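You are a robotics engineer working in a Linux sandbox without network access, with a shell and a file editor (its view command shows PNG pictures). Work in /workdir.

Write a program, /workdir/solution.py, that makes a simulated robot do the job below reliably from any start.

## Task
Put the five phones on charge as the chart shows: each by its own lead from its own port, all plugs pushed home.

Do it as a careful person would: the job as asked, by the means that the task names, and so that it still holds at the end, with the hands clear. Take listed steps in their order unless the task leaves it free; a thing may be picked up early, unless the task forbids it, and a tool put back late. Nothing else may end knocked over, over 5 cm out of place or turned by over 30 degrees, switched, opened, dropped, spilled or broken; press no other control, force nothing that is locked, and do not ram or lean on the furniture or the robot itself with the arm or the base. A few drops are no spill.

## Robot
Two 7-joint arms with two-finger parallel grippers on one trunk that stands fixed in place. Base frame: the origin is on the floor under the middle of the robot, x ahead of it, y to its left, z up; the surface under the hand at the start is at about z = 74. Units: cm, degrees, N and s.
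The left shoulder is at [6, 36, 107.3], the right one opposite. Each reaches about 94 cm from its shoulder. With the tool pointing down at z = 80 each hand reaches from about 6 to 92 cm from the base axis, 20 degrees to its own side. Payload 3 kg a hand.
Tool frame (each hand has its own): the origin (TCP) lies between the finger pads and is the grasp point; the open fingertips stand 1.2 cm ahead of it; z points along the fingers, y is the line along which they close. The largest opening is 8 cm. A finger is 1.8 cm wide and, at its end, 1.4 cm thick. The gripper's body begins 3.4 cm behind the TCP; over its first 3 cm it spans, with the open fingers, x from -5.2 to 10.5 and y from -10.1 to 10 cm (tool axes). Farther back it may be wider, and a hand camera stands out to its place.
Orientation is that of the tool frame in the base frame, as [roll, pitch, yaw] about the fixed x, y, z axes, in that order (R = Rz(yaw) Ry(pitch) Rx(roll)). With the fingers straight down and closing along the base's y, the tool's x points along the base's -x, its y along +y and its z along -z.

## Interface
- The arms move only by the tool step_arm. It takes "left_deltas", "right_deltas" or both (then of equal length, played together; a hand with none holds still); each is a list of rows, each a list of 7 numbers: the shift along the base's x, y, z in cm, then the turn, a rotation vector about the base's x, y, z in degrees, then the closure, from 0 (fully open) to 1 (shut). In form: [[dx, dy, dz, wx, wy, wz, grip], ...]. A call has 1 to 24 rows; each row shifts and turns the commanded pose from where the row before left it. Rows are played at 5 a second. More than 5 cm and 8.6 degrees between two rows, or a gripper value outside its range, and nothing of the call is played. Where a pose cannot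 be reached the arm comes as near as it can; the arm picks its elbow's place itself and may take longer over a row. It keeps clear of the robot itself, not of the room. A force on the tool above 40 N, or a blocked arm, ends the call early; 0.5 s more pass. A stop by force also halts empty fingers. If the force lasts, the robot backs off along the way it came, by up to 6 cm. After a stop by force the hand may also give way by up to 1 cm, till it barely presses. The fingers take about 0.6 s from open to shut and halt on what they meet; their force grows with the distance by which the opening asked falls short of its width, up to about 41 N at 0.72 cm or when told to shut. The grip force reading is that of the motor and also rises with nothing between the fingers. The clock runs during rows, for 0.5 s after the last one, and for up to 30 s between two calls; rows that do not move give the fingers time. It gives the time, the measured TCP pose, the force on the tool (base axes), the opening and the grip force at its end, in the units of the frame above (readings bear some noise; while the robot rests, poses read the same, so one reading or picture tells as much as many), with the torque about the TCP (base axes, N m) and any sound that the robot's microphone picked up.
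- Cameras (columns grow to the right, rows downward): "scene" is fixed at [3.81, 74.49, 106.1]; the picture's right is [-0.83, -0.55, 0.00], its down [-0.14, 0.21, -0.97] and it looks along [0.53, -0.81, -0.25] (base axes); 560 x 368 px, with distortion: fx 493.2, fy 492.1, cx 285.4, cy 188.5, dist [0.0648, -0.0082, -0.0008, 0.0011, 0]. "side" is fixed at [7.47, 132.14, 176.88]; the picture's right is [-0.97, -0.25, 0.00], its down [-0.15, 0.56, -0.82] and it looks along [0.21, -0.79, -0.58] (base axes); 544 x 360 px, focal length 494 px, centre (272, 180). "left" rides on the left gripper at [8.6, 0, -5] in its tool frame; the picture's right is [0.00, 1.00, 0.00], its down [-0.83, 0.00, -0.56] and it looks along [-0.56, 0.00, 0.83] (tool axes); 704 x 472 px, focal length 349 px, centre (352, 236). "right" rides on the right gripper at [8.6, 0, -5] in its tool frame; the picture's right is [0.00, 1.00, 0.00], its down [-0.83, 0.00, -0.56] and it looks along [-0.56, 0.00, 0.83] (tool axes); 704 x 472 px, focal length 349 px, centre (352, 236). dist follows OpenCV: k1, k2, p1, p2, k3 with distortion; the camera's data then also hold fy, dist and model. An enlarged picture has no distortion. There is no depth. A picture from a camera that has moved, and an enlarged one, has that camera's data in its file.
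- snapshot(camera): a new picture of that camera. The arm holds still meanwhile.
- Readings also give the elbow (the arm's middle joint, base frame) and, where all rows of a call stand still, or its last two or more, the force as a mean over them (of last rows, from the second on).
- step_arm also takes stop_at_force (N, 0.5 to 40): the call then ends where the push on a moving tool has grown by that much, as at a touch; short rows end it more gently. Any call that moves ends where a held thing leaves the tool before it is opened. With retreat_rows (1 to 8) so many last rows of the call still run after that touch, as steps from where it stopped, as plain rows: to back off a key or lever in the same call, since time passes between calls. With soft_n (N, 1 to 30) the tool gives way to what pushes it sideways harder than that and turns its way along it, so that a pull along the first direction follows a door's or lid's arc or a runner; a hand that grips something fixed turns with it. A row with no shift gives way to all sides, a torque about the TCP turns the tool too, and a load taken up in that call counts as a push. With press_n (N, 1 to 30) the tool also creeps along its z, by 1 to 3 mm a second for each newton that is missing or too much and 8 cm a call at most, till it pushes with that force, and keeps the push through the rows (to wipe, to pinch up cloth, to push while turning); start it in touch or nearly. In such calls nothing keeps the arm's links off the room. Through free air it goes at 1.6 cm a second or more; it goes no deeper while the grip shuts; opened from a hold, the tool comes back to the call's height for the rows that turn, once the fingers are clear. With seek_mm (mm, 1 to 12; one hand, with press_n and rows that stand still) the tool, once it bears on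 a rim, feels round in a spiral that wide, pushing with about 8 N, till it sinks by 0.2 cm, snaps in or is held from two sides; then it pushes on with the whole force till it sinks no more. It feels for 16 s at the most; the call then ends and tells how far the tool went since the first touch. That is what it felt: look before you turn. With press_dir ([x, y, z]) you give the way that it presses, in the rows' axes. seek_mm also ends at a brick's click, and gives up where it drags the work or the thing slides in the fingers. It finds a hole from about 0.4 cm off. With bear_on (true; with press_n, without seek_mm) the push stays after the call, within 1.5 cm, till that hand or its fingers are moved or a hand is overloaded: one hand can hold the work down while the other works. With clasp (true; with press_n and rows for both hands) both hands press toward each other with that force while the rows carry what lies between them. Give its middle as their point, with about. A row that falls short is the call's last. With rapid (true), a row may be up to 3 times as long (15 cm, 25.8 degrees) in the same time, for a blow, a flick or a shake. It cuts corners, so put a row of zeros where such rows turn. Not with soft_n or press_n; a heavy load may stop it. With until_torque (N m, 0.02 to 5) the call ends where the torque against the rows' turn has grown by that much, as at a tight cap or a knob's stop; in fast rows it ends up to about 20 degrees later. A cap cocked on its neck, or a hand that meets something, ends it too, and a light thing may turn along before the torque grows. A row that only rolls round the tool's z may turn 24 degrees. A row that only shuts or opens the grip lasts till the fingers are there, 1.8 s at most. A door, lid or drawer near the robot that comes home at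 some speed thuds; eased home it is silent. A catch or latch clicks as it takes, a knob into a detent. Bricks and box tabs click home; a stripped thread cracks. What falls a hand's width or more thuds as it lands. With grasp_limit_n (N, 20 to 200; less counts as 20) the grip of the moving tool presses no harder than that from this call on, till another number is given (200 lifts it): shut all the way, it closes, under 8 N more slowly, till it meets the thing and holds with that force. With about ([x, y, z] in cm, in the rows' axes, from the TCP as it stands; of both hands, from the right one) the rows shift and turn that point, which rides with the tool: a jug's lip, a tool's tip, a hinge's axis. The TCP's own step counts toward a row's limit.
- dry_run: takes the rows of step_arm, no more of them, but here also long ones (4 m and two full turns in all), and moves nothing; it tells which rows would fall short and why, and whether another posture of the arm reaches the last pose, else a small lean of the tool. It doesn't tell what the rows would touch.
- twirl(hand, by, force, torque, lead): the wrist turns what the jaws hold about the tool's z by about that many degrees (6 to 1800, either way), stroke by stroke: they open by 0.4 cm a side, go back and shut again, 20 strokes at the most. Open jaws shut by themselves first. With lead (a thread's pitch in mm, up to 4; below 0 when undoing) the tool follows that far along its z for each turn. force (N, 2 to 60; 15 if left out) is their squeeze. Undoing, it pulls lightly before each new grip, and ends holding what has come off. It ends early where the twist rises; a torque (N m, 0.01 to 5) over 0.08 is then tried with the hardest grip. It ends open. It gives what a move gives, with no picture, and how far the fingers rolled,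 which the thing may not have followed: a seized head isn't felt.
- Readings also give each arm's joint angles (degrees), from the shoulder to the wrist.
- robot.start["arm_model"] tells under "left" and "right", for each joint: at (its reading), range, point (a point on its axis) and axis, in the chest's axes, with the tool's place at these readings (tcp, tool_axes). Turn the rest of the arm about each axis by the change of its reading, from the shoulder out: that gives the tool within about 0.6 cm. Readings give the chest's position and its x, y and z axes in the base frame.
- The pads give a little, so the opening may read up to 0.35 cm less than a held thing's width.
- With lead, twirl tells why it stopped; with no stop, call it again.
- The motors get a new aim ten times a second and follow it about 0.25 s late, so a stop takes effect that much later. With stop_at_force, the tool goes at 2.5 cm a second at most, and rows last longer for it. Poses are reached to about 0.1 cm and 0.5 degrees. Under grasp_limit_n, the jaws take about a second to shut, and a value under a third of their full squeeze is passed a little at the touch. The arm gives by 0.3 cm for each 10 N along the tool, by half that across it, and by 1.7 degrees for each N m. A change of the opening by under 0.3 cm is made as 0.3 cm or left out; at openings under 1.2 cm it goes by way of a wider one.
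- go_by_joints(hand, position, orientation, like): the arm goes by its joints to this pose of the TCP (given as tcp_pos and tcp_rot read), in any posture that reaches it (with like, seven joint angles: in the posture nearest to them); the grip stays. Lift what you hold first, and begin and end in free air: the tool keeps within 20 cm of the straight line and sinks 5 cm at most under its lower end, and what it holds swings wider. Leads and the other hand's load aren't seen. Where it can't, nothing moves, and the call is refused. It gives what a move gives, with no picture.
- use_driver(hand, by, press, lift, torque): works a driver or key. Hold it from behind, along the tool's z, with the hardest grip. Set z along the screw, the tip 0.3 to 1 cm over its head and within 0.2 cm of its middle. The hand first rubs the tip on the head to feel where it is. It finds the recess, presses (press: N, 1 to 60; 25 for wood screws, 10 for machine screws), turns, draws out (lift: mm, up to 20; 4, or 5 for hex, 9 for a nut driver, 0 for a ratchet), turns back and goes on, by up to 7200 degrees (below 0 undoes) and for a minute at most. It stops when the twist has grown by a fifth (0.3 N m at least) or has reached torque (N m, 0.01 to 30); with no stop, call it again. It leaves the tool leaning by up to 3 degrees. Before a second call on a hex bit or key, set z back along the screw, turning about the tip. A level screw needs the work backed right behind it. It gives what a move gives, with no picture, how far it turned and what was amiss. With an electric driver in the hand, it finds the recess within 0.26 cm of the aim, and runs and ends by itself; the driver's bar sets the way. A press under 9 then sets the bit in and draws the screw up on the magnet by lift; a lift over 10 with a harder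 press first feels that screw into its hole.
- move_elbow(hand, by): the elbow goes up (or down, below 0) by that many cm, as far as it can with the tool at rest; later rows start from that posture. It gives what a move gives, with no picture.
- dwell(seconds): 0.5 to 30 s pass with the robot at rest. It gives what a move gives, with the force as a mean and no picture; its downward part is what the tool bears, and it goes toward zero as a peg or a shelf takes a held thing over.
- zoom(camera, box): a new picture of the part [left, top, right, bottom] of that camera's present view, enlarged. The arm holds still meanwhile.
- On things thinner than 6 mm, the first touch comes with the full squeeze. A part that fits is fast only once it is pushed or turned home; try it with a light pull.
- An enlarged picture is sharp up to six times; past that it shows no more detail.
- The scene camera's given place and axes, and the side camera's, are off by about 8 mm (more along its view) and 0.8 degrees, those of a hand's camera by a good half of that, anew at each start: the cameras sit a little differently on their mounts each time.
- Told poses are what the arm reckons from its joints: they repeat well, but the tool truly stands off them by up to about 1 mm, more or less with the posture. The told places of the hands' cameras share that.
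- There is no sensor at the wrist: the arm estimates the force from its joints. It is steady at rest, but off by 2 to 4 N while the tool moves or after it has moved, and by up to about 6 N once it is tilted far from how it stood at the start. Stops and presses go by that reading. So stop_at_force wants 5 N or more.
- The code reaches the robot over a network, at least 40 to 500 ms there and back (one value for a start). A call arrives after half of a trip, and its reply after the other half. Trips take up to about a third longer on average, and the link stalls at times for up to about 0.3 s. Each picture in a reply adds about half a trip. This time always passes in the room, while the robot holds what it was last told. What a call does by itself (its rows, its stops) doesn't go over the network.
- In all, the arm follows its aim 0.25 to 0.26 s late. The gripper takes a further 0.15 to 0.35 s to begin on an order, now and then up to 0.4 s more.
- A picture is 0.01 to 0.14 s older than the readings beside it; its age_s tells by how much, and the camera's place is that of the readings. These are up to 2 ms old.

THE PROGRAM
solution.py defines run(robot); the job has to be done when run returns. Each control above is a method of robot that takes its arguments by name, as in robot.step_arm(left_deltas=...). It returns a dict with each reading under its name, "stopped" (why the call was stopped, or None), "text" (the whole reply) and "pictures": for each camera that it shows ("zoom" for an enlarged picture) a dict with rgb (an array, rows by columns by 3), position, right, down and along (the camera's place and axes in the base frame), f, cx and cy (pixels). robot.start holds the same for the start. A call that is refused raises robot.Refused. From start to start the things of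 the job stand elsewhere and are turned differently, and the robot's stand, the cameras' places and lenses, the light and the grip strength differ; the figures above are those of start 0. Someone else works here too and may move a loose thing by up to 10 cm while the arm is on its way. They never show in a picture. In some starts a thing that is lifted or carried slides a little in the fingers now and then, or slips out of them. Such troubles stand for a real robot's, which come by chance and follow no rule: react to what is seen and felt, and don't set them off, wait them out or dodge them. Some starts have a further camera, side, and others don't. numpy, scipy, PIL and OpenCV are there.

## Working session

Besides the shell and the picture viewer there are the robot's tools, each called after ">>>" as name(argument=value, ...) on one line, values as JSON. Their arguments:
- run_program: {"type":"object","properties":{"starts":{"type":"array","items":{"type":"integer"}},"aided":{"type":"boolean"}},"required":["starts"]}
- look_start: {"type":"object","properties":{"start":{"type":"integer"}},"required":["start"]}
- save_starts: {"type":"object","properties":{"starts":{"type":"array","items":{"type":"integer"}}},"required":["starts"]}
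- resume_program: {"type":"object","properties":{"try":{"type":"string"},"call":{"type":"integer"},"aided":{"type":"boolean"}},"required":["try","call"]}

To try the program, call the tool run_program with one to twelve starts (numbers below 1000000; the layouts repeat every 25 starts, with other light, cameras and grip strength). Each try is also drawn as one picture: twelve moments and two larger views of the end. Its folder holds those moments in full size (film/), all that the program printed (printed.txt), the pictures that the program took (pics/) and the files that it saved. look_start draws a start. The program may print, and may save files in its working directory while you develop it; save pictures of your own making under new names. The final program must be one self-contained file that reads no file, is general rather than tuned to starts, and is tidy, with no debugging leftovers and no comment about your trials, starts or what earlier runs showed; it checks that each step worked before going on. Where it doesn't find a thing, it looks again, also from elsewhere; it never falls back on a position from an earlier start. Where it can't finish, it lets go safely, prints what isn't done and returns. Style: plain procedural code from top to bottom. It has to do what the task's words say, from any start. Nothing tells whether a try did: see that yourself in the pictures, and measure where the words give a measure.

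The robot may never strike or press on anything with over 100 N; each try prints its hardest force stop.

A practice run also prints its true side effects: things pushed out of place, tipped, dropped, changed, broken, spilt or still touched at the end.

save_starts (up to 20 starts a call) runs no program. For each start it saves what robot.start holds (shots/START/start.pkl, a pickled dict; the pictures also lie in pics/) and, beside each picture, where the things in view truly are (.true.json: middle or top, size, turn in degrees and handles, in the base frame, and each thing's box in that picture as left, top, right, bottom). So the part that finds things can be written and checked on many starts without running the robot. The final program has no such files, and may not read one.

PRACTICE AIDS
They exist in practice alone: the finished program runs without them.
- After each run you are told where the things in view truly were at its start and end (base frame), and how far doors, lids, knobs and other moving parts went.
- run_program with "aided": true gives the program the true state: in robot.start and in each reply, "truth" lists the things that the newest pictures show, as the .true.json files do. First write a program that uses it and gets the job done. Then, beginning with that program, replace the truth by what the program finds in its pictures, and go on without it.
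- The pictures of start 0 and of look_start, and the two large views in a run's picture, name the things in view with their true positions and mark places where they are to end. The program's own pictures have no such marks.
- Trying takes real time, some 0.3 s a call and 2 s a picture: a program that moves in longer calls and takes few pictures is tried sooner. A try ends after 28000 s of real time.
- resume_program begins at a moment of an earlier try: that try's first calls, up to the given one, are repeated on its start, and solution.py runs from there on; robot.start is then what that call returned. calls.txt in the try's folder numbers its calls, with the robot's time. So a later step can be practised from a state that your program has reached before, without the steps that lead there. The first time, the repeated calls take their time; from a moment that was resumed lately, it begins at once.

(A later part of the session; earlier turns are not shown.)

View /workdir/view/a.png

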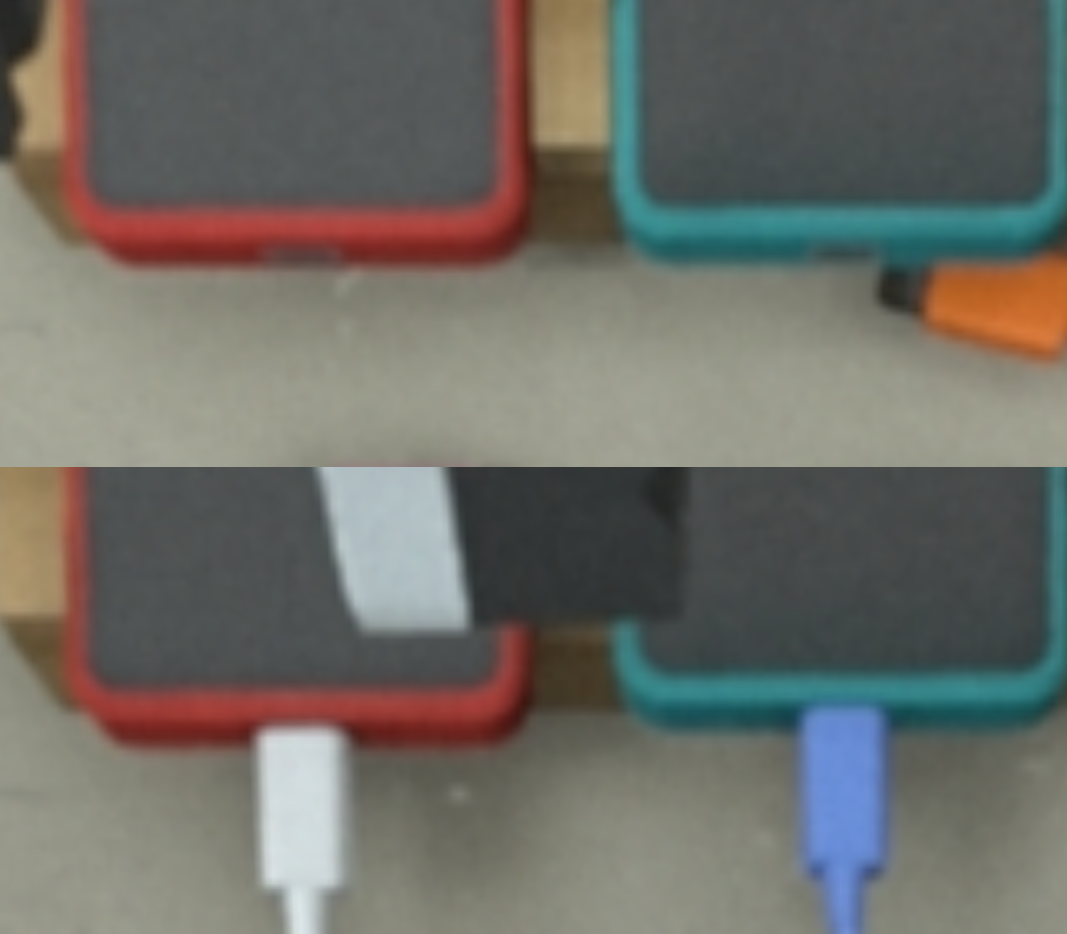

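>>> run_program(starts=[7400,7501,7602,7704,7805,7906,8007,8113,8215,8317,8419,8523])

```text
start 7400: the program ran to its end; ended at 587 s after 340 calls; force stops 0; side effects: none; picture: runs/031_start7400/film.png
truly, at the start (base frame, cm): blue charging lead middle [52.0, 7.6, 74.2]; blue flat plug middle [50.7, -18.7, 74.4], turned 177.0 degrees; blue oval plug middle [53.3, 33.7, 74.4], turned -3.0 degrees; pink charging lead middle [55.3, -6.3, 74.2]; pink flat plug middle [54.8, 20.0, 74.4], turned 1.0 degrees; pink oval plug middle [55.8, -32.5, 74.4], turned -179.0 degrees; white charging lead middle [33.7, -3.3, 74.2]; white flat plug middle [36.2, -29.5, 74.4], turned -175.0 degrees; white oval plug middle [31.3, 22.8, 74.4], turned 5.0 degrees; orange charging lead middle [41.0, -19.9, 74.2]; orange flat plug middle [39.2, 6.4, 74.4], turned 4.0 degrees; orange oval plug middle [42.9, -46.0, 74.4], turned -176.0 degrees; green charging lead middle [31.9, -17.9, 74.2]; green flat plug middle [29.9, 8.3, 74.4], turned 10.0 degrees; green oval plug middle [32.2, -44.1, 74.4], turned 180.0 degrees; teal cased phone middle [63.8, 14.9, 77.2], turned -90.0 degrees
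truly, at the end (base frame, cm): blue charging lead middle [47.8, 7.2, 75.5]; blue flat plug middle [55.1, 4.6, 77.2], turned -87.0 degrees; blue oval plug middle [55.2, 14.9, 77.2], turned -90.0 degrees; pink charging lead middle [48.1, -7.7, 76.1]; pink flat plug middle [55.3, 1.1, 77.2], turned -90.0 degrees; pink oval plug middle [54.9, -19.8, 77.2], turned -90.0 degrees; white charging lead middle [43.4, 8.9, 75.3]; white flat plug middle [55.3, -2.5, 77.2], turned -90.0 degrees; white oval plug middle [55.2, 23.4, 77.2], turned -90.0 degrees; orange charging lead middle [45.0, -18.6, 75.2]; orange flat plug middle [55.3, -6.1, 77.2], turned -90.0 degrees; orange oval plug middle [55.2, -36.6, 77.2], turned -90.0 degrees; green charging lead middle [44.6, -13.9, 75.5]; green flat plug middle [55.3, -9.7, 77.2], turned -90.0 degrees; green oval plug middle [55.2, -28.2, 77.2], turned -90.0 degrees; purple cased phone middle [63.8, -28.3, 77.2], turned -90.0 degrees

start 7501: the program ran to its end; ended at 925 s after 624 calls; force stops 2, the hardest at 40 N; side effects: none; picture: runs/031_start7501/film.png
truly, at the start (base frame, cm): blue charging lead middle [55.5, 9.1, 74.2]; blue flat plug middle [57.2, -17.1, 74.4], turned -177.0 degrees; blue oval plug middle [54.7, 35.3, 74.4], turned 3.0 degrees; pink charging lead middle [48.8, -3.6, 74.2]; pink flat plug middle [47.5, 22.6, 74.4], turned 3.0 degrees; pink oval plug middle [50.1, -29.8, 74.4], turned -177.0 degrees; white charging lead middle [33.7, 18.3, 74.2]; white flat plug middle [35.9, -7.9, 74.4], turned -174.0 degrees; white oval plug middle [31.9, 44.5, 74.4], turned 4.0 degrees; orange charging lead middle [42.3, 1.1, 74.2]; orange flat plug middle [41.6, 27.4, 74.4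], turned 2.0 degrees; orange oval plug middle [43.1, -25.1, 74.4], turned -178.0 degrees; green charging lead middle [33.9, -4.3, 74.2]; green flat plug middle [33.0, 22.0, 74.4], turned 1.0 degrees; green oval plug middle [35.0, -30.5, 74.4], turned -178.0 degrees; purple cased phone middle [63.8, -18.3, 77.2], turned -90.0 degrees
truly, at the end (base frame, cm): blue charging lead middle [45.4, 13.3, 75.6]; blue flat plug middle [55.3, 14.7, 77.2], turned -89.0 degrees; blue oval plug middle [55.2, 24.9, 77.2], turned -90.0 degrees; pink charging lead middle [42.8, -1.5, 75.1]; pink flat plug middle [55.3, 11.1, 77.2], turned -90.0 degrees; pink oval plug middle [55.2, -9.9, 77.2], turned -90.0 degrees; white charging lead middle [43.9, 18.1, 75.6]; white flat plug middle [55.2, 7.5, 77.2], turned -89.0 degrees; white oval plug middle [55.2, 33.3, 77.2], turned -90.0 degrees; orange charging lead middle [44.2, -9.4, 75.4]; orange flat plug middle [55.3, 3.9, 77.2], turned -90.0 degrees; orange oval plug middle [55.2, -26.7, 77.2], turned -90.0 degrees; green charging lead middle [44.0, -4.4, 75.6]; green flat plug middle [55.3, 0.3, 77.2], turned -90.0 degrees; green oval plug middle [55.2, -18.2, 77.2], turned -90.0 degrees; teal cased phone middle [63.8, 24.9, 77.2], turned -90.0 degrees

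start 7602: the program ran to its end; ended at 480 s after 289 calls; force stops 1, the hardest at 40 N; side effects: none; picture: runs/031_start7602/film.png
truly, at the start (base frame, cm): blue charging lead middle [42.9, 13.1, 74.2]; blue flat plug middle [48.7, -12.5, 74.4], turned -167.0 degrees; blue oval plug middle [37.2, 38.7, 74.4], turned 13.0 degrees; pink charging lead middle [45.9, -3.7, 74.2]; pink flat plug middle [44.5, 22.6, 74.4], turned 3.0 degrees; pink oval plug middle [47.3, -29.8, 74.4], turned -177.0 degrees; white charging lead middle [36.3, 2.2, 74.3]; white flat plug middle [36.8, -24.0, 74.4], turned -179.0 degrees; white oval plug middle [36.3, 28.3, 74.4], turned 0.0 degrees; orange charging lead middle [37.1, -6.2, 74.2]; orange flat plug middle [34.6, 19.9, 74.4], turned 4.0 degrees; orange oval plug middle [39.9, -32.2, 74.4], turned -175.0 degrees; green charging lead middle [29.8, 0.3, 74.2]; green flat plug middle [29.2, 26.6, 74.4], turned 1.0 degrees; green oval plug middle [30.6, -25.9, 74.4], turned -179.0 degrees; purple cased phone middle [58.8, -23.3, 77.2], turned -90.0 degrees
truly, at the end (base frame, cm): blue charging lead middle [44.3, 12.9, 76.2]; blue flat plug middle [50.3, 9.7, 77.2], turned -90.0 degrees; blue oval plug middle [50.2, 19.9, 77.2], turned -90.0 degrees; pink charging lead middle [38.0, -4.9, 75.0]; pink flat plug middle [50.2, 6.1, 77.2], turned -91.0 degrees; pink oval plug middle [50.2, -14.8, 77.2], turned -90.0 degrees; white charging lead middle [38.3, 13.8, 75.2]; white flat plug middle [50.3, 2.5, 77.2], turned -90.0 degrees; white oval plug middle [50.2, 28.3, 77.2], turned -90.0 degrees; orange charging lead middle [41.6, -12.1, 75.9]; orange flat plug middle [50.3, -1.1, 77.2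], turned -90.0 degrees; orange oval plug middle [50.2, -31.7, 77.2], turned -90.0 degrees; green charging lead middle [40.2, -8.6, 75.5]; green flat plug middle [50.3, -4.7, 77.2], turned -90.0 degrees; green oval plug middle [50.2, -23.3, 77.2], turned -90.0 degrees; purple cased phone middle [58.8, -23.3, 77.2], turned -90.0 degrees

start 7704: the program ran to its end; ended at 397 s after 278 calls; force stops 0; side effects: none; picture: runs/031_start7704/film.png
truly, at the start (base frame, cm): blue charging lead middle [51.9, 8.5, 74.2]; blue flat plug middle [50.0, -17.7, 74.6], turned 178.0 degrees; blue oval plug middle [54.3, 34.6, 74.4], turned -5.0 degrees; pink charging lead middle [55.3, -13.2, 74.2]; pink flat plug middle [51.6, 12.8, 74.5], turned 5.0 degrees; pink oval plug middle [59.2, -39.0, 74.4], turned -172.0 degrees; white charging lead middle [47.5, -9.3, 74.2]; white flat plug middle [53.5, -34.8, 74.4], turned -167.0 degrees; white oval plug middle [41.6, 16.3, 74.4], turned 13.0 degrees; orange charging lead middle [55.1, 0.5, 74.3]; orange flat plug middle [61.0, 25.9, 74.4], turned -12.0 degrees; orange oval plug middle [50.3, -24.9, 74.5], turned 174.0 degrees; green charging lead middle [38.4, -3.2, 74.2]; green flat plug middle [39.7, 23.1, 74.4], turned -3.0 degrees; green oval plug middle [37.3, -29.4, 74.4], turned 177.0 degrees; red cased phone middle [68.8, 28.3, 77.2], turned -90.0 degrees
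truly, at the end (base frame, cm): blue charging lead middle [47.7, 13.2, 75.2]; blue flat plug middle [60.3, 9.7, 77.2], turned -90.0 degrees; blue oval plug middle [60.2, 19.9, 77.2], turned -90.0 degrees; pink charging lead middle [48.2, -7.7, 75.2]; pink flat plug middle [60.3, 6.1, 77.2], turned -90.0 degrees; pink oval plug middle [60.2, -14.8, 77.2], turned -90.0 degrees; white charging lead middle [48.9, 12.5, 75.3]; white flat plug middle [60.2, 2.5, 77.2], turned -89.0 degrees; white oval plug middle [60.2, 28.3, 77.2], turned -90.0 degrees; orange charging lead middle [50.7, -12.7, 75.2]; orange flat plug middle [60.3, -1.1, 77.2], turned -90.0 degrees; orange oval plug middle [60.2, -31.7, 77.2], turned -90.0 degrees; green charging lead middle [51.1, -7.1, 75.9]; green flat plug middle [60.3, -4.7, 77.2], turned -90.0 degrees; green oval plug middle [60.2, -23.3, 77.2], turned -90.0 degrees; teal cased phone middle [68.8, 19.9, 77.2], turned -90.0 degrees

start 7805: the program ran to its end; ended at 504 s after 300 calls; force stops 0; side effects: none; picture: runs/031_start7805/film.png
truly, at the start (base frame, cm): blue charging lead middle [49.8, 10.3, 74.3]; blue flat plug middle [55.0, -15.3, 74.5], turned -165.0 degrees; blue oval plug middle [47.8, 36.3, 74.4], turned 8.0 degrees; pink charging lead middle [52.2, 0.8, 74.3]; pink flat plug middle [51.3, 27.0, 74.4], turned 0.0 degrees; pink oval plug middle [53.3, -25.3, 74.4], turned -178.0 degrees; white charging lead middle [41.5, 7.1, 74.2]; white flat plug middle [39.2, -19.0, 74.4], turned 175.0 degrees; white oval plug middle [44.1, 33.1, 74.4], turned -5.0 degrees; orange charging lead middle [49.0, -5.0, 74.3]; orange flat plug middle [55.3, 20.3, 74.4], turned -4.0 degrees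; orange oval plug middle [44.3, -30.6, 74.4], turned 178.0 degrees; green charging lead middle [45.0, -5.1, 74.2]; green flat plug middle [44.0, 21.1, 74.4], turned -1.0 degrees; green oval plug middle [48.0, -31.0, 74.4], turned -174.0 degrees; grey cased phone middle [68.8, -26.7, 77.2], turned -90.0 degrees
truly, at the end (base frame, cm): blue charging lead middle [48.4, 15.2, 75.4]; blue flat plug middle [60.3, 14.7, 77.2], turned -90.0 degrees; blue oval plug middle [60.2, 24.9, 77.2], turned -90.0 degrees; pink charging lead middle [47.5, 0.4, 75.2]; pink flat plug middle [60.3, 11.1, 77.2], turned -90.0 degrees; pink oval plug middle [60.2, -9.9, 77.2], turned -90.0 degrees; white charging lead middle [48.0, 20.1, 75.4]; white flat plug middle [60.3, 7.5, 77.2], turned -90.0 degrees; white oval plug middle [60.2, 33.4, 77.2], turned -90.0 degrees; orange charging lead middle [49.8, -11.0, 75.2]; orange flat plug middle [60.3, 3.9, 77.1], turned -90.0 degrees; orange oval plug middle [60.2, -26.7, 77.2], turned -90.0 degrees; green charging lead middle [49.0, -4.7, 75.5]; green flat plug middle [60.3, 0.3, 77.2], turned -90.0 degrees; green oval plug middle [60.2, -18.3, 77.2], turned -90.0 degrees; teal cased phone middle [68.8, 24.9, 77.2], turned -90.0 degrees

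start 7906: the program ran to its end; ended at 468 s after 269 calls; force stops 0; side effects: none; picture: runs/031_start7906/film.png
truly, at the start (base frame, cm): blue charging lead middle [42.7, 2.9, 74.3]; blue flat plug middle [45.9, -22.8, 74.5], turned 178.0 degrees; blue oval plug middle [40.0, 28.8, 74.4], turned 6.0 degrees; pink charging lead middle [47.1, -7.0, 74.2]; pink flat plug middle [50.8, 19.0, 74.4], turned -7.0 degrees; pink oval plug middle [43.7, -32.9, 74.4], turned 174.0 degrees; white charging lead middle [45.3, 10.0, 74.3]; white flat plug middle [50.4, -15.6, 74.4], turned -176.0 degrees; white oval plug middle [39.8, 35.6, 74.4], turned 12.0 degrees; orange charging lead middle [44.7, -0.4, 74.3]; orange flat plug middle [51.1, 25.1, 74.4], turned -14.0 degrees; orange oval plug middle [38.4, -25.8, 74.5], turned 168.0 degrees; green charging lead middle [38.2, -17.7, 74.2]; green flat plug middle [31.5, 7.7, 74.4], turned 15.0 degrees; green oval plug middle [45.1, -43.0, 74.4], turned -165.0 degrees; purple cased phone middle [63.8, -23.3, 77.2], turned -90.0 degrees
truly, at the end (base frame, cm): blue charging lead middle [43.9, 9.2, 75.6]; blue flat plug middle [55.2, 9.7, 77.2], turned -88.0 degrees; blue oval plug middle [55.2, 19.9, 77.2], turned -90.0 degrees; pink charging lead middle [43.8, -4.0, 75.1]; pink flat plug middle [55.3, 6.1, 77.2], turned -90.0 degrees; pink oval plug middle [55.2, -14.9, 77.2], turned -90.0 degrees; white charging lead middle [44.1, 12.2, 75.3]; white flat plug middle [55.2, 2.5, 77.2], turned -88.0 degrees; white oval plug middle [55.2, 28.3, 77.2], turned -90.0 degrees; orange charging lead middle [45.3, -12.6, 75.8]; orange flat plug middle [55.2, -1.0, 77.2], turned -93.0 degrees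; orange oval plug middle [55.2, -31.6, 77.2], turned -90.0 degrees; green charging lead middle [43.2, -11.0, 75.4]; green flat plug middle [55.2, -4.6, 77.2], turned -92.0 degrees; green oval plug middle [55.2, -23.3, 77.2], turned -90.0 degrees; purple cased phone middle [63.8, -23.3, 77.2], turned -90.0 degrees

start 8007: the program ran to its end; ended at 584 s after 338 calls; force stops 0; side effects: none; picture: runs/031_start8007/film.png
truly, at the start (base frame, cm): blue charging lead middle [57.8, -7.9, 74.2]; blue flat plug middle [59.2, -34.2, 74.4], turned -177.0 degrees; blue oval plug middle [56.4, 18.2, 74.4], turned 3.0 degrees; pink charging lead middle [55.2, -15.8, 74.3]; pink flat plug middle [58.2, 10.3, 74.5], turned -11.0 degrees; pink oval plug middle [53.6, -41.9, 74.4], turned 177.0 degrees; white charging lead middle [46.3, 0.3, 74.2]; white flat plug middle [43.4, -25.8, 74.4], turned 174.0 degrees; white oval plug middle [49.4, 26.3, 74.4], turned -7.0 degrees; orange charging lead middle [47.1, -7.1, 74.2]; orange flat plug middle [46.3, 19.1, 74.4], turned 2.0 degrees; orange oval plug middle [48.0, -33.3, 74.4], turned -178.0 degrees; green charging lead middle [47.7, -7.8, 74.2]; green flat plug middle [52.0, 18.1, 74.4], turned -9.0 degrees; green oval plug middle [43.7, -33.7, 74.4], turned 171.0 degrees; grey cased phone middle [73.8, -41.7, 77.2], turned -90.0 degrees
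truly, at the end (base frame, cm): blue charging lead middle [55.4, -1.2, 75.5]; blue flat plug middle [65.3, -0.3, 77.2], turned -90.0 degrees; blue oval plug middle [65.2, 9.9, 77.2], turned -90.0 degrees; pink charging lead middle [52.5, -15.2, 75.1]; pink flat plug middle [65.3, -3.9, 77.1], turned -90.0 degrees; pink oval plug middle [65.2, -24.9, 77.2], turned -90.0 degrees; white charging lead middle [53.8, 2.8, 75.4]; white flat plug middle [65.3, -7.5, 77.2], turned -90.0 degrees; white oval plug middle [65.2, 18.3, 77.2], turned -90.0 degrees; orange charging lead middle [55.0, -22.9, 75.9]; orange flat plug middle [65.3, -11.1, 77.2], turned -90.0 degrees; orange oval plug middle [65.2, -41.7, 77.2], turned -90.0 degrees; green charging lead middle [54.1, -23.3, 75.5]; green flat plug middle [65.3, -14.7, 77.2], turned -90.0 degrees; green oval plug middle [65.2, -33.3, 77.2], turned -90.0 degrees; purple cased phone middle [73.8, -33.3, 77.2], turned -90.0 degrees

start 8113: the program ran to its end; ended at 435 s after 299 calls; force stops 1, the hardest at 40 N; side effects: none; picture: runs/031_start8113/film.png
truly, at the start (base frame, cm): blue charging lead middle [55.7, 6.4, 74.3]; blue flat plug middle [60.3, -19.2, 74.6], turned -165.0 degrees; blue oval plug middle [52.0, 32.0, 74.4], turned 10.0 degrees; pink charging lead middle [59.9, -0.3, 74.2]; pink flat plug middle [57.1, 25.8, 74.4], turned 1.0 degrees; pink oval plug middle [62.2, -26.3, 74.4], turned -174.0 degrees; white charging lead middle [57.0, -7.2, 74.3]; white flat plug middle [54.5, -33.1, 74.4], turned 174.0 degrees; white oval plug middle [60.1, 18.8, 74.4], turned 0.0 degrees; orange charging lead middle [45.3, 3.9, 74.2]; orange flat plug middle [42.0, 30.0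, 74.4], turned 7.0 degrees; orange oval plug middle [48.6, -22.1, 74.4], turned -173.0 degrees; green charging lead middle [43.2, -13.4, 74.2]; green flat plug middle [39.6, 12.5, 74.4], turned 19.0 degrees; green oval plug middle [44.4, -39.6, 74.4], turned -178.0 degrees; teal cased phone middle [73.8, 19.9, 77.2], turned -90.0 degrees
truly, at the end (base frame, cm): blue charging lead middle [53.7, 9.8, 75.5]; blue flat plug middle [65.3, 9.7, 77.2], turned -90.0 degrees; blue oval plug middle [65.2, 20.0, 77.2], turned -90.0 degrees; pink charging lead middle [54.1, -3.6, 75.1]; pink flat plug middle [65.3, 6.1, 77.2], turned -90.0 degrees; pink oval plug middle [65.2, -14.9, 77.2], turned -90.0 degrees; white charging lead middle [55.6, 10.9, 75.2]; white flat plug middle [65.3, 2.5, 77.2], turned -90.0 degrees; white oval plug middle [65.2, 28.3, 77.2], turned -90.0 degrees; orange charging lead middle [55.8, -12.2, 76.0]; orange flat plug middle [65.3, -1.1, 77.2], turned -90.0 degrees; orange oval plug middle [65.2, -31.7, 77.2], turned -90.0 degrees; green charging lead middle [54.5, -10.5, 75.3]; green flat plug middle [65.3, -4.7, 77.2], turned -90.0 degrees; green oval plug middle [65.2, -23.3, 77.2], turned -90.0 degrees; teal cased phone middle [73.8, 20.0, 77.2], turned -90.0 degrees

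start 8215: the program ran to its end; ended at 618 s after 351 calls; force stops 1, the hardest at 40 N; side effects: none; picture: runs/031_start8215/film.png
truly, at the start (base frame, cm): blue charging lead middle [50.5, -19.7, 74.2]; blue flat plug middle [51.9, -46.0, 74.4], turned -177.0 degrees; blue oval plug middle [49.1, 6.4, 74.4], turned 3.0 degrees; pink charging lead middle [40.8, -3.3, 74.2]; pink flat plug middle [39.4, 23.0, 74.4], turned 3.0 degrees; pink oval plug middle [43.6, -29.2, 74.4], turned -167.0 degrees; white charging lead middle [41.9, -16.3, 74.3]; white flat plug middle [40.7, -42.5, 74.4], turned -175.0 degrees; white oval plug middle [43.9, 9.8, 74.4], turned -4.0 degrees; orange charging lead middle [47.5, -5.1, 74.2]; orange flat plug middle [46.4, 21.1, 74.4], turned 3.0 degrees; orange oval plug middle [48.8, -31.3, 74.4], turned -177.0 degrees; green charging lead middle [32.4, -25.4, 74.2]; green flat plug middle [29.0, 0.6, 74.4], turned 8.0 degrees; green oval plug middle [36.0, -51.4, 74.4], turned -172.0 degrees; grey cased phone middle [58.8, -41.7, 77.2], turned -90.0 degrees
truly, at the end (base frame, cm): blue charging lead middle [38.0, 1.9, 75.4]; blue flat plug middle [50.3, -0.3, 77.2], turned -90.0 degrees; blue oval plug middle [50.2, 9.9, 77.2], turned -90.0 degrees; pink charging lead middle [37.9, -12.1, 75.2]; pink flat plug middle [50.3, -3.9, 77.2], turned -90.0 degrees; pink oval plug middle [50.2, -24.9, 77.2], turned -90.0 degrees; white charging lead middle [41.5, -0.4, 75.8]; white flat plug middle [50.3, -7.5, 77.2], turned -90.0 degrees; white oval plug middle [50.2, 18.2, 77.2], turned 91.0 degrees; orange charging lead middle [41.8, -21.9, 75.6]; orange flat plug middle [50.2, -11.0, 77.2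], turned -93.0 degrees; orange oval plug middle [50.2, -41.6, 77.2], turned -90.0 degrees; green charging lead middle [37.5, -23.4, 75.3]; green flat plug middle [50.3, -14.7, 77.2], turned -90.0 degrees; green oval plug middle [50.2, -33.3, 77.2], turned -90.0 degrees; purple cased phone middle [58.8, -33.3, 77.2], turned -90.0 degrees

start 8317: the program ran to its end; ended at 993 s after 603 calls; force stops 4, the hardest at 40 N; side effects: none; picture: runs/031_start8317/film.png
truly, at the start (base frame, cm): blue charging lead middle [47.5, 5.3, 74.2]; blue flat plug middle [50.6, -20.8, 74.4], turned -173.0 degrees; blue oval plug middle [44.4, 31.3, 74.4], turned 7.0 degrees; pink charging lead middle [40.3, 2.6, 74.2]; pink flat plug middle [36.9, 28.0, 74.4], turned 1.0 degrees; pink oval plug middle [43.5, -22.6, 74.4], turned 170.0 degrees; white charging lead middle [35.5, -12.8, 74.3]; white flat plug middle [40.3, -38.6, 74.4], turned -171.0 degrees; white oval plug middle [31.0, 12.9, 74.4], turned 8.0 degrees; orange charging lead middle [40.6, -0.6, 74.3]; orange flat plug middle [43.1, 25.5, 74.4], turned -2.0 degrees; orange oval plug middle [37.1, -26.4, 74.5], turned 172.0 degrees; green charging lead middle [33.0, -4.1, 74.2]; green flat plug middle [33.7, 22.1, 74.4], turned 1.0 degrees; green oval plug middle [32.1, -30.1, 74.4], turned 178.0 degrees; teal cased phone middle [58.8, 14.9, 77.2], turned -90.0 degrees
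truly, at the end (base frame, cm): blue charging lead middle [41.4, 2.4, 75.9]; blue flat plug middle [50.3, 4.7, 77.2], turned -90.0 degrees; blue oval plug middle [50.2, 14.9, 77.2], turned -89.0 degrees; pink charging lead middle [37.7, -10.8, 75.1]; pink flat plug middle [50.3, 1.1, 77.2], turned -90.0 degrees; pink oval plug middle [50.2, -19.8, 77.2], turned -90.0 degrees; white charging lead middle [40.4, 5.4, 75.8]; white flat plug middle [50.3, -2.5, 77.2], turned -90.0 degrees; white oval plug middle [50.2, 23.3, 77.2], turned -90.0 degrees; orange charging lead middle [42.2, -16.1, 76.2]; orange flat plug middle [50.2, -5.9, 77.2], turned -97.0 degrees; orange oval plug middle [50.2, -36.7, 77.2], turned -91.0 degrees; green charging lead middle [38.8, -14.3, 75.4]; green flat plug middle [50.3, -9.7, 77.2], turned -90.0 degrees; green oval plug middle [50.2, -28.2, 77.2], turned -91.0 degrees; purple cased phone middle [58.8, -28.3, 77.2], turned -91.0 degrees

start 8419: the program ran to its end; ended at 458 s after 297 calls; force stops 0; side effects: none; picture: runs/031_start8419/film.png
truly, at the start (base frame, cm): blue charging lead middle [38.5, -15.1, 74.2]; blue flat plug middle [38.1, -41.4, 74.4], turned -179.0 degrees; blue oval plug middle [40.0, 11.0, 74.4], turned -6.0 degrees; pink charging lead middle [45.3, -7.5, 74.4]; pink flat plug middle [48.5, 18.5, 74.4], turned -7.0 degrees; pink oval plug middle [44.2, -33.4, 74.6], turned -175.0 degrees; white charging lead middle [36.3, 2.8, 74.2]; white flat plug middle [31.0, -22.9, 74.4], turned 171.0 degrees; white oval plug middle [41.9, 28.4, 74.4], turned -12.0 degrees; orange charging lead middle [44.2, -24.6, 74.3]; orange flat plug middle [48.0, 1.1, 74.5], turned -15.0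 degrees; orange oval plug middle [41.5, -50.5, 74.4], turned 174.0 degrees; green charging lead middle [29.5, -18.1, 74.2]; green flat plug middle [28.8, 8.2, 74.4], turned 2.0 degrees; green oval plug middle [30.4, -44.2, 74.4], turned -178.0 degrees; teal cased phone middle [58.8, 9.9, 77.2], turned -90.0 degrees
truly, at the end (base frame, cm): blue charging lead middle [40.3, -2.0, 75.6]; blue flat plug middle [50.3, -0.3, 77.2], turned -90.0 degrees; blue oval plug middle [50.2, 9.9, 77.2], turned -90.0 degrees; pink charging lead middle [39.0, -11.8, 75.1]; pink flat plug middle [50.3, -3.9, 77.2], turned -90.0 degrees; pink oval plug middle [50.2, -24.9, 77.2], turned -90.0 degrees; white charging lead middle [38.2, 4.3, 75.2]; white flat plug middle [50.3, -7.5, 77.2], turned -90.0 degrees; white oval plug middle [50.2, 18.3, 77.1], turned -90.0 degrees; orange charging lead middle [39.2, -25.2, 75.1]; orange flat plug middle [50.3, -11.1, 77.2], turned -90.0 degrees; orange oval plug middle [50.2, -41.7, 77.2], turned -90.0 degrees; green charging lead middle [39.6, -18.7, 75.6]; green flat plug middle [50.3, -14.7, 77.2], turned -90.0 degrees; green oval plug middle [49.9, -33.3, 77.2], turned -90.0 degrees; purple cased phone middle [58.6, -33.3, 77.2], turned -90.0 degrees

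start 8523: the program ran to its end; ended at 860 s after 491 calls; force stops 0; side effects: none; picture: runs/031_start8523/film.png
truly, at the start (base frame, cm): blue charging lead middle [47.1, 4.9, 74.2]; blue flat plug middle [47.3, -21.1, 74.4], turned 170.0 degrees; blue oval plug middle [46.5, 30.9, 74.4], turned 1.0 degrees; pink charging lead middle [49.1, 15.0, 74.3]; pink flat plug middle [51.4, 40.8, 74.4], turned -7.0 degrees; pink oval plug middle [44.2, -10.3, 74.4], turned 167.0 degrees; white charging lead middle [30.2, 17.5, 74.2]; white flat plug middle [33.4, -8.6, 74.4], turned -174.0 degrees; white oval plug middle [27.5, 43.6, 74.4], turned 5.0 degrees; orange charging lead middle [34.9, 14.3, 74.2]; orange flat plug middle [32.6, 40.5, 74.4], turned 5.0 degrees; orange oval plug middle [37.4, -11.7, 74.4], turned -175.0 degrees; green charging lead middle [31.3, -4.1, 74.2]; green flat plug middle [27.4, 21.9, 74.4], turned 9.0 degrees; green oval plug middle [35.5, -29.9, 74.4], turned -171.0 degrees; teal cased phone middle [58.8, 29.9, 77.2], turned -90.0 degrees
truly, at the end (base frame, cm): blue charging lead middle [38.7, 20.2, 75.3]; blue flat plug middle [50.3, 19.7, 77.2], turned -90.0 degrees; blue oval plug middle [50.2, 29.9, 77.2], turned -90.0 degrees; pink charging lead middle [38.0, 6.1, 75.1]; pink flat plug middle [50.3, 16.1, 77.2], turned -90.0 degrees; pink oval plug middle [50.2, -4.9, 77.2], turned -90.0 degrees; white charging lead middle [39.0, 22.0, 75.7]; white flat plug middle [50.3, 12.5, 77.2], turned -90.0 degrees; white oval plug middle [50.2, 38.2, 77.2], turned 90.0 degrees; orange charging lead middle [40.8, -2.2, 75.9]; orange flat plug middle [50.3, 8.9, 77.2], turned -90.0 degrees; orange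 oval plug middle [50.2, -21.7, 77.2], turned -90.0 degrees; green charging lead middle [39.8, -0.5, 75.4]; green flat plug middle [50.3, 5.3, 77.2], turned -90.0 degrees; green oval plug middle [50.2, -13.4, 77.2], turned -90.0 degrees; purple cased phone middle [58.8, -13.3, 77.2], turned -90.0 degrees
```

```bash
cd /workdir && for d in runs/031_*; do echo $d $(cat $d/printed.txt | head -3); done; python3 - <<'E'
import glob,numpy as np
from PIL import Image
import chk
def last(d,h): return sorted(glob.glob(f'runs/{d}/pics/*_{h}.png'))[-1]
a=chk.crop(last('031_start8317','left'),48.5,-2.5,4.5,10)
b=chk.crop(last('031_start7400','left'),53.5,-2.5,4.5,10)
c=chk.crop(last('031_start7400','right'),55.5,-24,3,10)
Image.fromarray(np.vstack([a,b,c])).resize((1000,1200)).save('view/a.png')
E
```

```text
runs/031_start7400
runs/031_start7501
runs/031_start7602
runs/031_start7704
runs/031_start7805
runs/031_start7906
runs/031_start8007
runs/031_start8113
runs/031_start8215
runs/031_start8317
runs/031_start8419
runs/031_start8523
```

View /workdir/view/a.png

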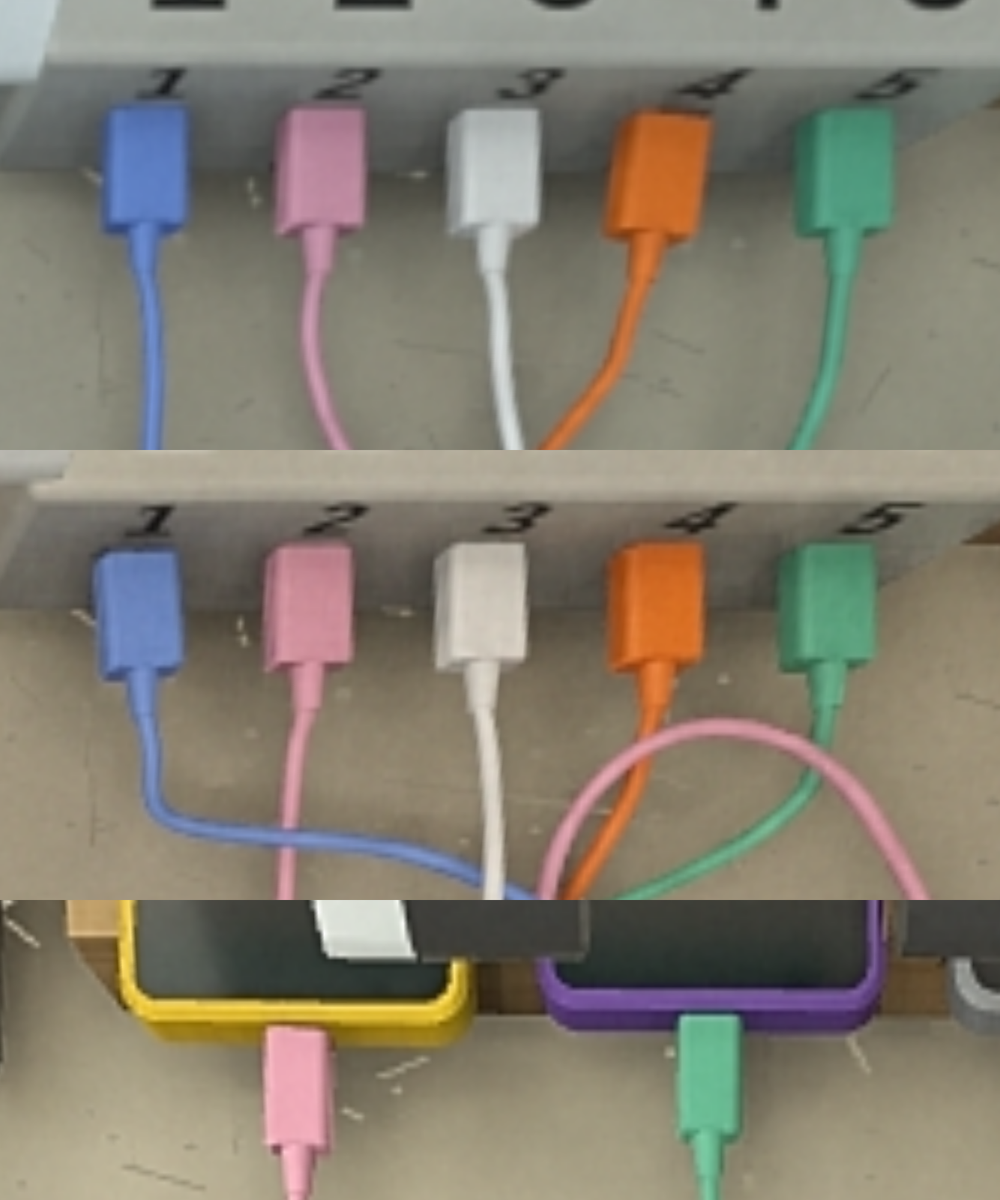

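View /workdir/runs/031_start8317/film.png

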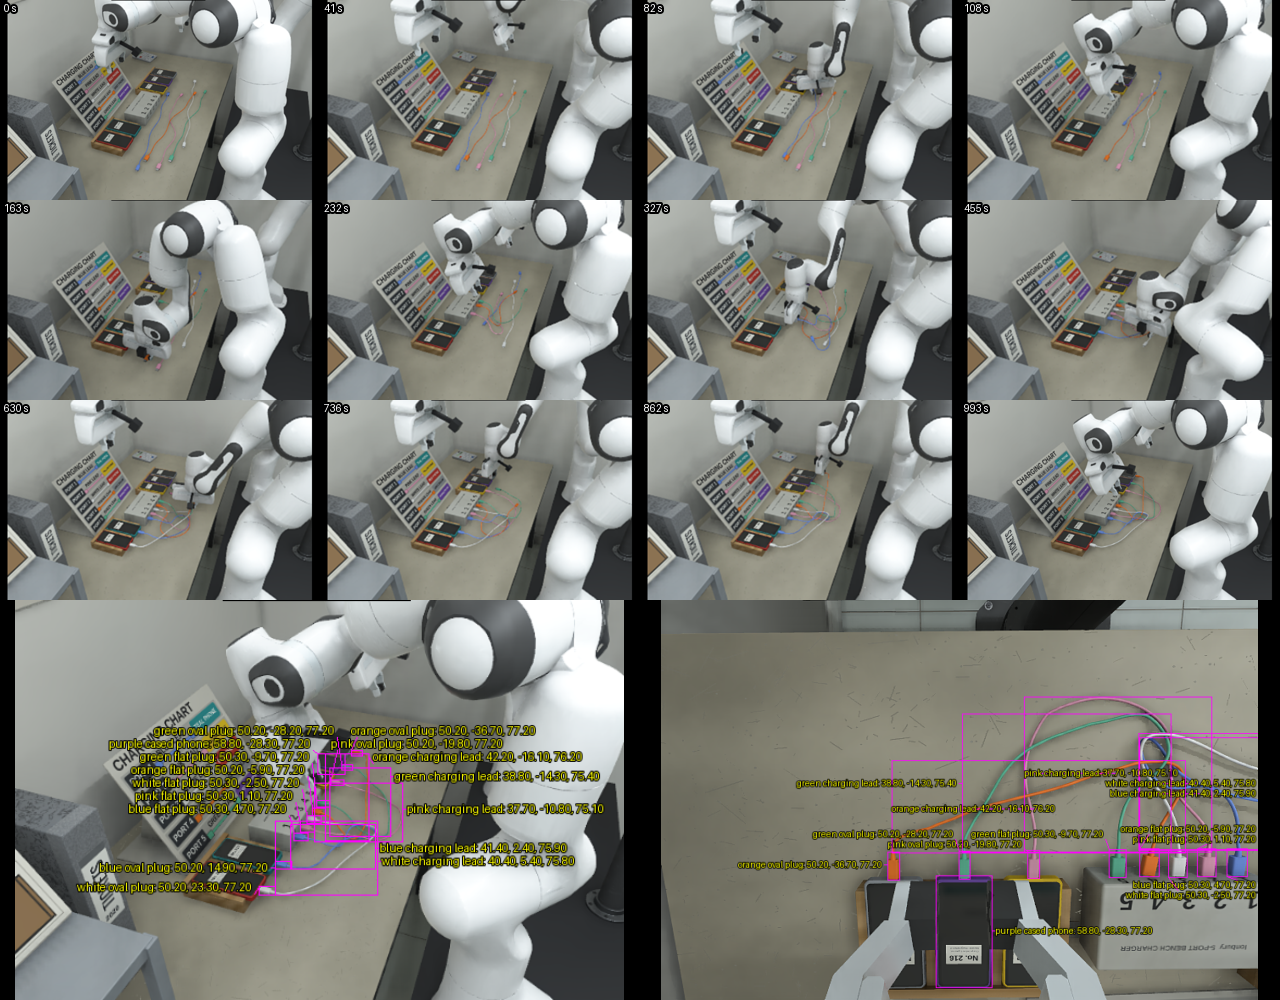

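```bash
cd /workdir && cp solution.py solution_final_v031.py && cp -r src src_v031 && tail -3 runs/031_start7400/calls.txt runs/031_start8317/calls.txt runs/031_start7906/calls.txt && cat > exp8.py <<'E'

def show(robot,tag):
    r=robot.snapshot(camera='left')
    print(tag,[(t['name'][:8],t['centre'],t.get('turn'),t.get('tilt')) for t in r['truth'] if 'flat plug' in t['name']])
    return {t['name']:t for t in r['truth']}
def run(robot):
    job=SimpleNamespace(robot=robot,reading=robot.dwell(seconds=0.5),closure={'left':0.0,'right':0.0},middle=-6.7)
    T=show(robot,'start')
    print([t for n,t in T.items() if 'flat plug' in n][0])
    robot.dwell(seconds=20); T=show(robot,'20s')
    name=max((n for n in T if 'flat plug' in n),key=lambda n:abs(abs(T[n]['turn'])-90))
    c=np.array(T[name]['centre']); k=['blue','pink','white','orange','green'].index(name.split()[0]); c[1]=4.7-3.6*k
    pose=pose_at(c+[-0.3,0,0.75])
    print(name,approach(job,'left',raised(pose,TABLE+9),2.1))
    print(move(job,'left',pose,pace=0.5,stop_at_force=8),job.reading['stopped'])
    print(set_opening(job,'left',0.0),job.reading.get('heard'),job.reading['left_force'])
    p0=hand_pose(job,'left')
    shift(job,'left',[1.0,0,0],0.1,stop_at_force=25); print(job.reading['text'][:300],job.reading.get('heard'),hand_pose(job,'left')-p0)
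    show(robot,'pushed')
    let_go(job,'left')
    show(robot,'after'); robot.dwell(seconds=20); show(robot,'after20')
E
python3 build.py final && cat exp8.py >> solution.py
```

```text
1421 linestail: option used in invalid context -- 3
cat: exp8.py: No such file or directory
```

```bash
cd /workdir && ls -d solution_final_v031.py src_v031; for d in 7400 8317 7906; do tail -n 1 runs/031_start$d/calls.txt; done; cat > exp8.py <<'E'

def show(robot,tag):
    r=robot.snapshot(camera='left')
    print(tag,[(t['name'][:8],t['centre'],t.get('turn'),t.get('tilt')) for t in r['truth'] if 'flat plug' in t['name']])
    return {t['name']:t for t in r['truth']}
def run(robot):
    job=SimpleNamespace(robot=robot,reading=robot.dwell(seconds=0.5),closure={'left':0.0,'right':0.0},middle=-6.7)
    T=show(robot,'start')
    print([t for n,t in T.items() if 'flat plug' in n][0])
    robot.dwell(seconds=20); T=show(robot,'20s')
    name=max((n for n in T if 'flat plug' in n),key=lambda n:abs(abs(T[n]['turn'])-90))
    c=np.array(T[name]['centre']); k=['blue','pink','white','orange','green'].index(name.split()[0]); c[1]=4.7-3.6*k
    pose=pose_at(c+[-0.3,0,0.75])
    print(name,approach(job,'left',raised(pose,TABLE+9),2.1))
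    print(move(job,'left',pose,pace=0.5,stop_at_force=8),job.reading['stopped'])
    print(set_opening(job,'left',0.0),job.reading.get('heard'),job.reading['left_force'])
    p0=hand_pose(job,'left')
    shift(job,'left',[1.0,0,0],0.1,stop_at_force=25); print(job.reading['text'][:300],job.reading.get('heard'),hand_pose(job,'left')-p0)
    show(robot,'pushed')
    let_go(job,'left')
    show(robot,'after'); robot.dwell(seconds=20); show(robot,'after20')
E
python3 build.py final && cat exp8.py >> solution.py; cat shots/0/pics/*left*.true.json 2>/dev/null | head -c 900
```

```text
solution_final_v031.py
src_v031
340 586.6 s snapshot
603 993.2 s snapshot
269 467.9 s snapshot
1421 lines
{"time_s": 0.0, "things": [{"name": "blue charging lead", "centre": [52.0, 7.6, 74.2], "corners": [[50.8, -16.7, 74.4], [50.8, -16.7, 74.4], [53.2, 31.8, 74.4], [53.2, 31.8, 74.4]], "top_z": 74.4, "box": [0, 45, 488, 80]}, {"name": "blue flat plug", "centre": [50.7, -18.7, 74.4], "size": [1.6, 0.9, 4.2], "yaw": 177.0, "tilt": 90, "foot_top_z": [74.0, 74.9]}, {"name": "blue oval plug", "centre": [53.3, 33.7, 74.4], "size": [1.3, 0.8, 4.0], "yaw": -3.0, "tilt": 90, "foot_top_z": [74.0, 74.8], "box": [487, 70, 530, 87]}, {"name": "pink charging lead", "centre": [55.3, -6.3, 74.2], "corners": [[54.8, 18.0, 74.4], [55.8, -30.6, 74.4], [55.8, -30.6, 74.4], [54.8, 18.0, 74.4]], "top_z": 74.4, "box": [0, 87, 340, 107]}, {"name": "pink flat plug", "centre": [54.8, 20.0, 74.4], "size": [1.6, 0.9, 4.2], "yaw": 1.0, "tilt": 90, "foot_top_z": [74.0, 74.9], "box": [340, 85, 384, 104]}, {"name": "pink 
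```

```bash
cd /workdir && sed -i "s/t.get('turn')/t.get('yaw')/; s/T\[n\]\['turn'\]/T[n]['yaw']/" exp8.py && python3 build.py final && cat exp8.py >> solution.py
```

```text
1421 lines
```

>>> resume_program(try="runs/031_start7400", call=340, aided=true)

```text
start 7400: the program ran to its end; ended at 648 s after 16 calls; force stops 0; side effects: none; picture: runs/032_start7400/film.png
truly, at the start (base frame, cm): blue charging lead middle [52.0, 7.6, 74.2]; blue flat plug middle [50.7, -18.7, 74.4], turned 177.0 degrees; blue oval plug middle [53.3, 33.7, 74.4], turned -3.0 degrees; pink charging lead middle [55.3, -6.3, 74.2]; pink flat plug middle [54.8, 20.0, 74.4], turned 1.0 degrees; pink oval plug middle [55.8, -32.5, 74.4], turned -179.0 degrees; white charging lead middle [33.7, -3.3, 74.2]; white flat plug middle [36.2, -29.5, 74.4], turned -175.0 degrees; white oval plug middle [31.3, 22.8, 74.4], turned 5.0 degrees; orange charging lead middle [41.0, -19.9, 74.2]; orange flat plug middle [39.2, 6.4, 74.4], turned 4.0 degrees; orange oval plug middle [42.9, -46.0, 74.4], turned -176.0 degrees; green charging lead middle [31.9, -17.9, 74.2]; green flat plug middle [29.9, 8.3, 74.4], turned 10.0 degrees; green oval plug middle [32.2, -44.1, 74.4], turned 180.0 degrees; teal cased phone middle [63.8, 14.9, 77.2], turned -90.0 degrees
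truly, at the end (base frame, cm): blue charging lead middle [47.8, 7.3, 75.5]; blue flat plug middle [55.3, 4.7, 77.2], turned -90.0 degrees; blue oval plug middle [55.2, 14.9, 77.2], turned -90.0 degrees; pink charging lead middle [48.1, -7.6, 76.1]; pink flat plug middle [55.3, 1.1, 77.2], turned -90.0 degrees; pink oval plug middle [54.9, -19.8, 77.2], turned -90.0 degrees; white charging lead middle [43.4, 8.9, 75.3]; white flat plug middle [55.3, -2.5, 77.2], turned -90.0 degrees; white oval plug middle [55.2, 23.4, 77.2], turned -90.0 degrees; orange charging lead middle [45.0, -18.6, 75.2]; orange flat plug middle [55.3, -6.1, 77.2], turned -90.0 degrees; orange oval plug middle [55.2, -36.6, 77.2], turned -90.0 degrees; green charging lead middle [44.7, -13.9, 75.4]; green flat plug middle [55.3, -9.6, 77.2], turned -90.0 degrees; green oval plug middle [55.2, -28.2, 77.2], turned -90.0 degrees; teal cased phone middle [63.8, 14.9, 77.2], turned -90.0 degrees
start [('blue fla', [55.1, 4.6, 77.2], -87.0, 90), ('pink fla', [55.3, 1.1, 77.2], -90.0, 91), ('white fl', [55.3, -2.5, 77.2], -90.0, 90), ('orange f', [55.3, -6.1, 77.2], -90.0, 90), ('green fl', [55.3, -9.7, 77.2], -90.0, 90)]
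{'name': 'blue flat plug', 'centre': [55.1, 4.6, 77.2], 'size': [1.6, 0.9, 4.2], 'yaw': -87.0, 'tilt': 90, 'foot_top_z': [76.7, 77.7]}
20s [('blue fla', [55.1, 4.6, 77.2], -87.0, 90), ('pink fla', [55.3, 1.1, 77.2], -90.0, 91), ('white fl', [55.3, -2.5, 77.2], -90.0, 90), ('orange f', [55.3, -6.1, 77.2], -90.0, 90), ('green fl', [55.3, -9.7, 77.2], -90.0, 90)]
blue flat plug True
True None
1.52 None [0.4, 1.5, 0.2]
t: 622.0
left_tcp_pos: [55.04, 4.73, 77.9]
left_tcp_rot: [179.9, -0.6, 179.9]
left_force: [-21.2, 5.1, 7.3]
left_wrist_torque: [-0.01, -0.08, 0.03]
left_gripper_width: 1.5
left_gripper_force: 35.5
left_joint angles: [32.3, 34.1, 0.2, 118.3, 0.4, 28.2, 32.0]
left_elbow: [26.69, 22.89, 128.9]
right_tc None [ 0.15 -0.01  0.   -0.2  -0.5   0.3 ]
pushed [('blue fla', [55.3, 4.7, 77.2], -90.0, 89), ('pink fla', [55.3, 1.1, 77.2], -90.0, 91), ('white fl', [55.3, -2.5, 77.2], -90.0, 90), ('orange f', [55.3, -6.1, 77.2], -90.0, 90), ('green fl', [55.3, -9.6, 77.2], -90.0, 90)]
after [('blue fla', [55.3, 4.7, 77.2], -90.0, 89), ('pink fla', [55.3, 1.1, 77.2], -90.0, 91), ('white fl', [55.3, -2.5, 77.2], -90.0, 90), ('orange f', [55.3, -6.1, 77.2], -90.0, 90), ('green fl', [55.3, -9.6, 77.2], -90.0, 90)]
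after20 [('blue fla', [55.3, 4.7, 77.2], -90.0, 89), ('pink fla', [55.3, 1.1, 77.2], -90.0, 91), ('white fl', [55.3, -2.5, 77.2], -90.0, 90), ('orange f', [55.3, -6.1, 77.2], -90.0, 90), ('green fl', [55.3, -9.6, 77.2], -90.0, 90)]
```

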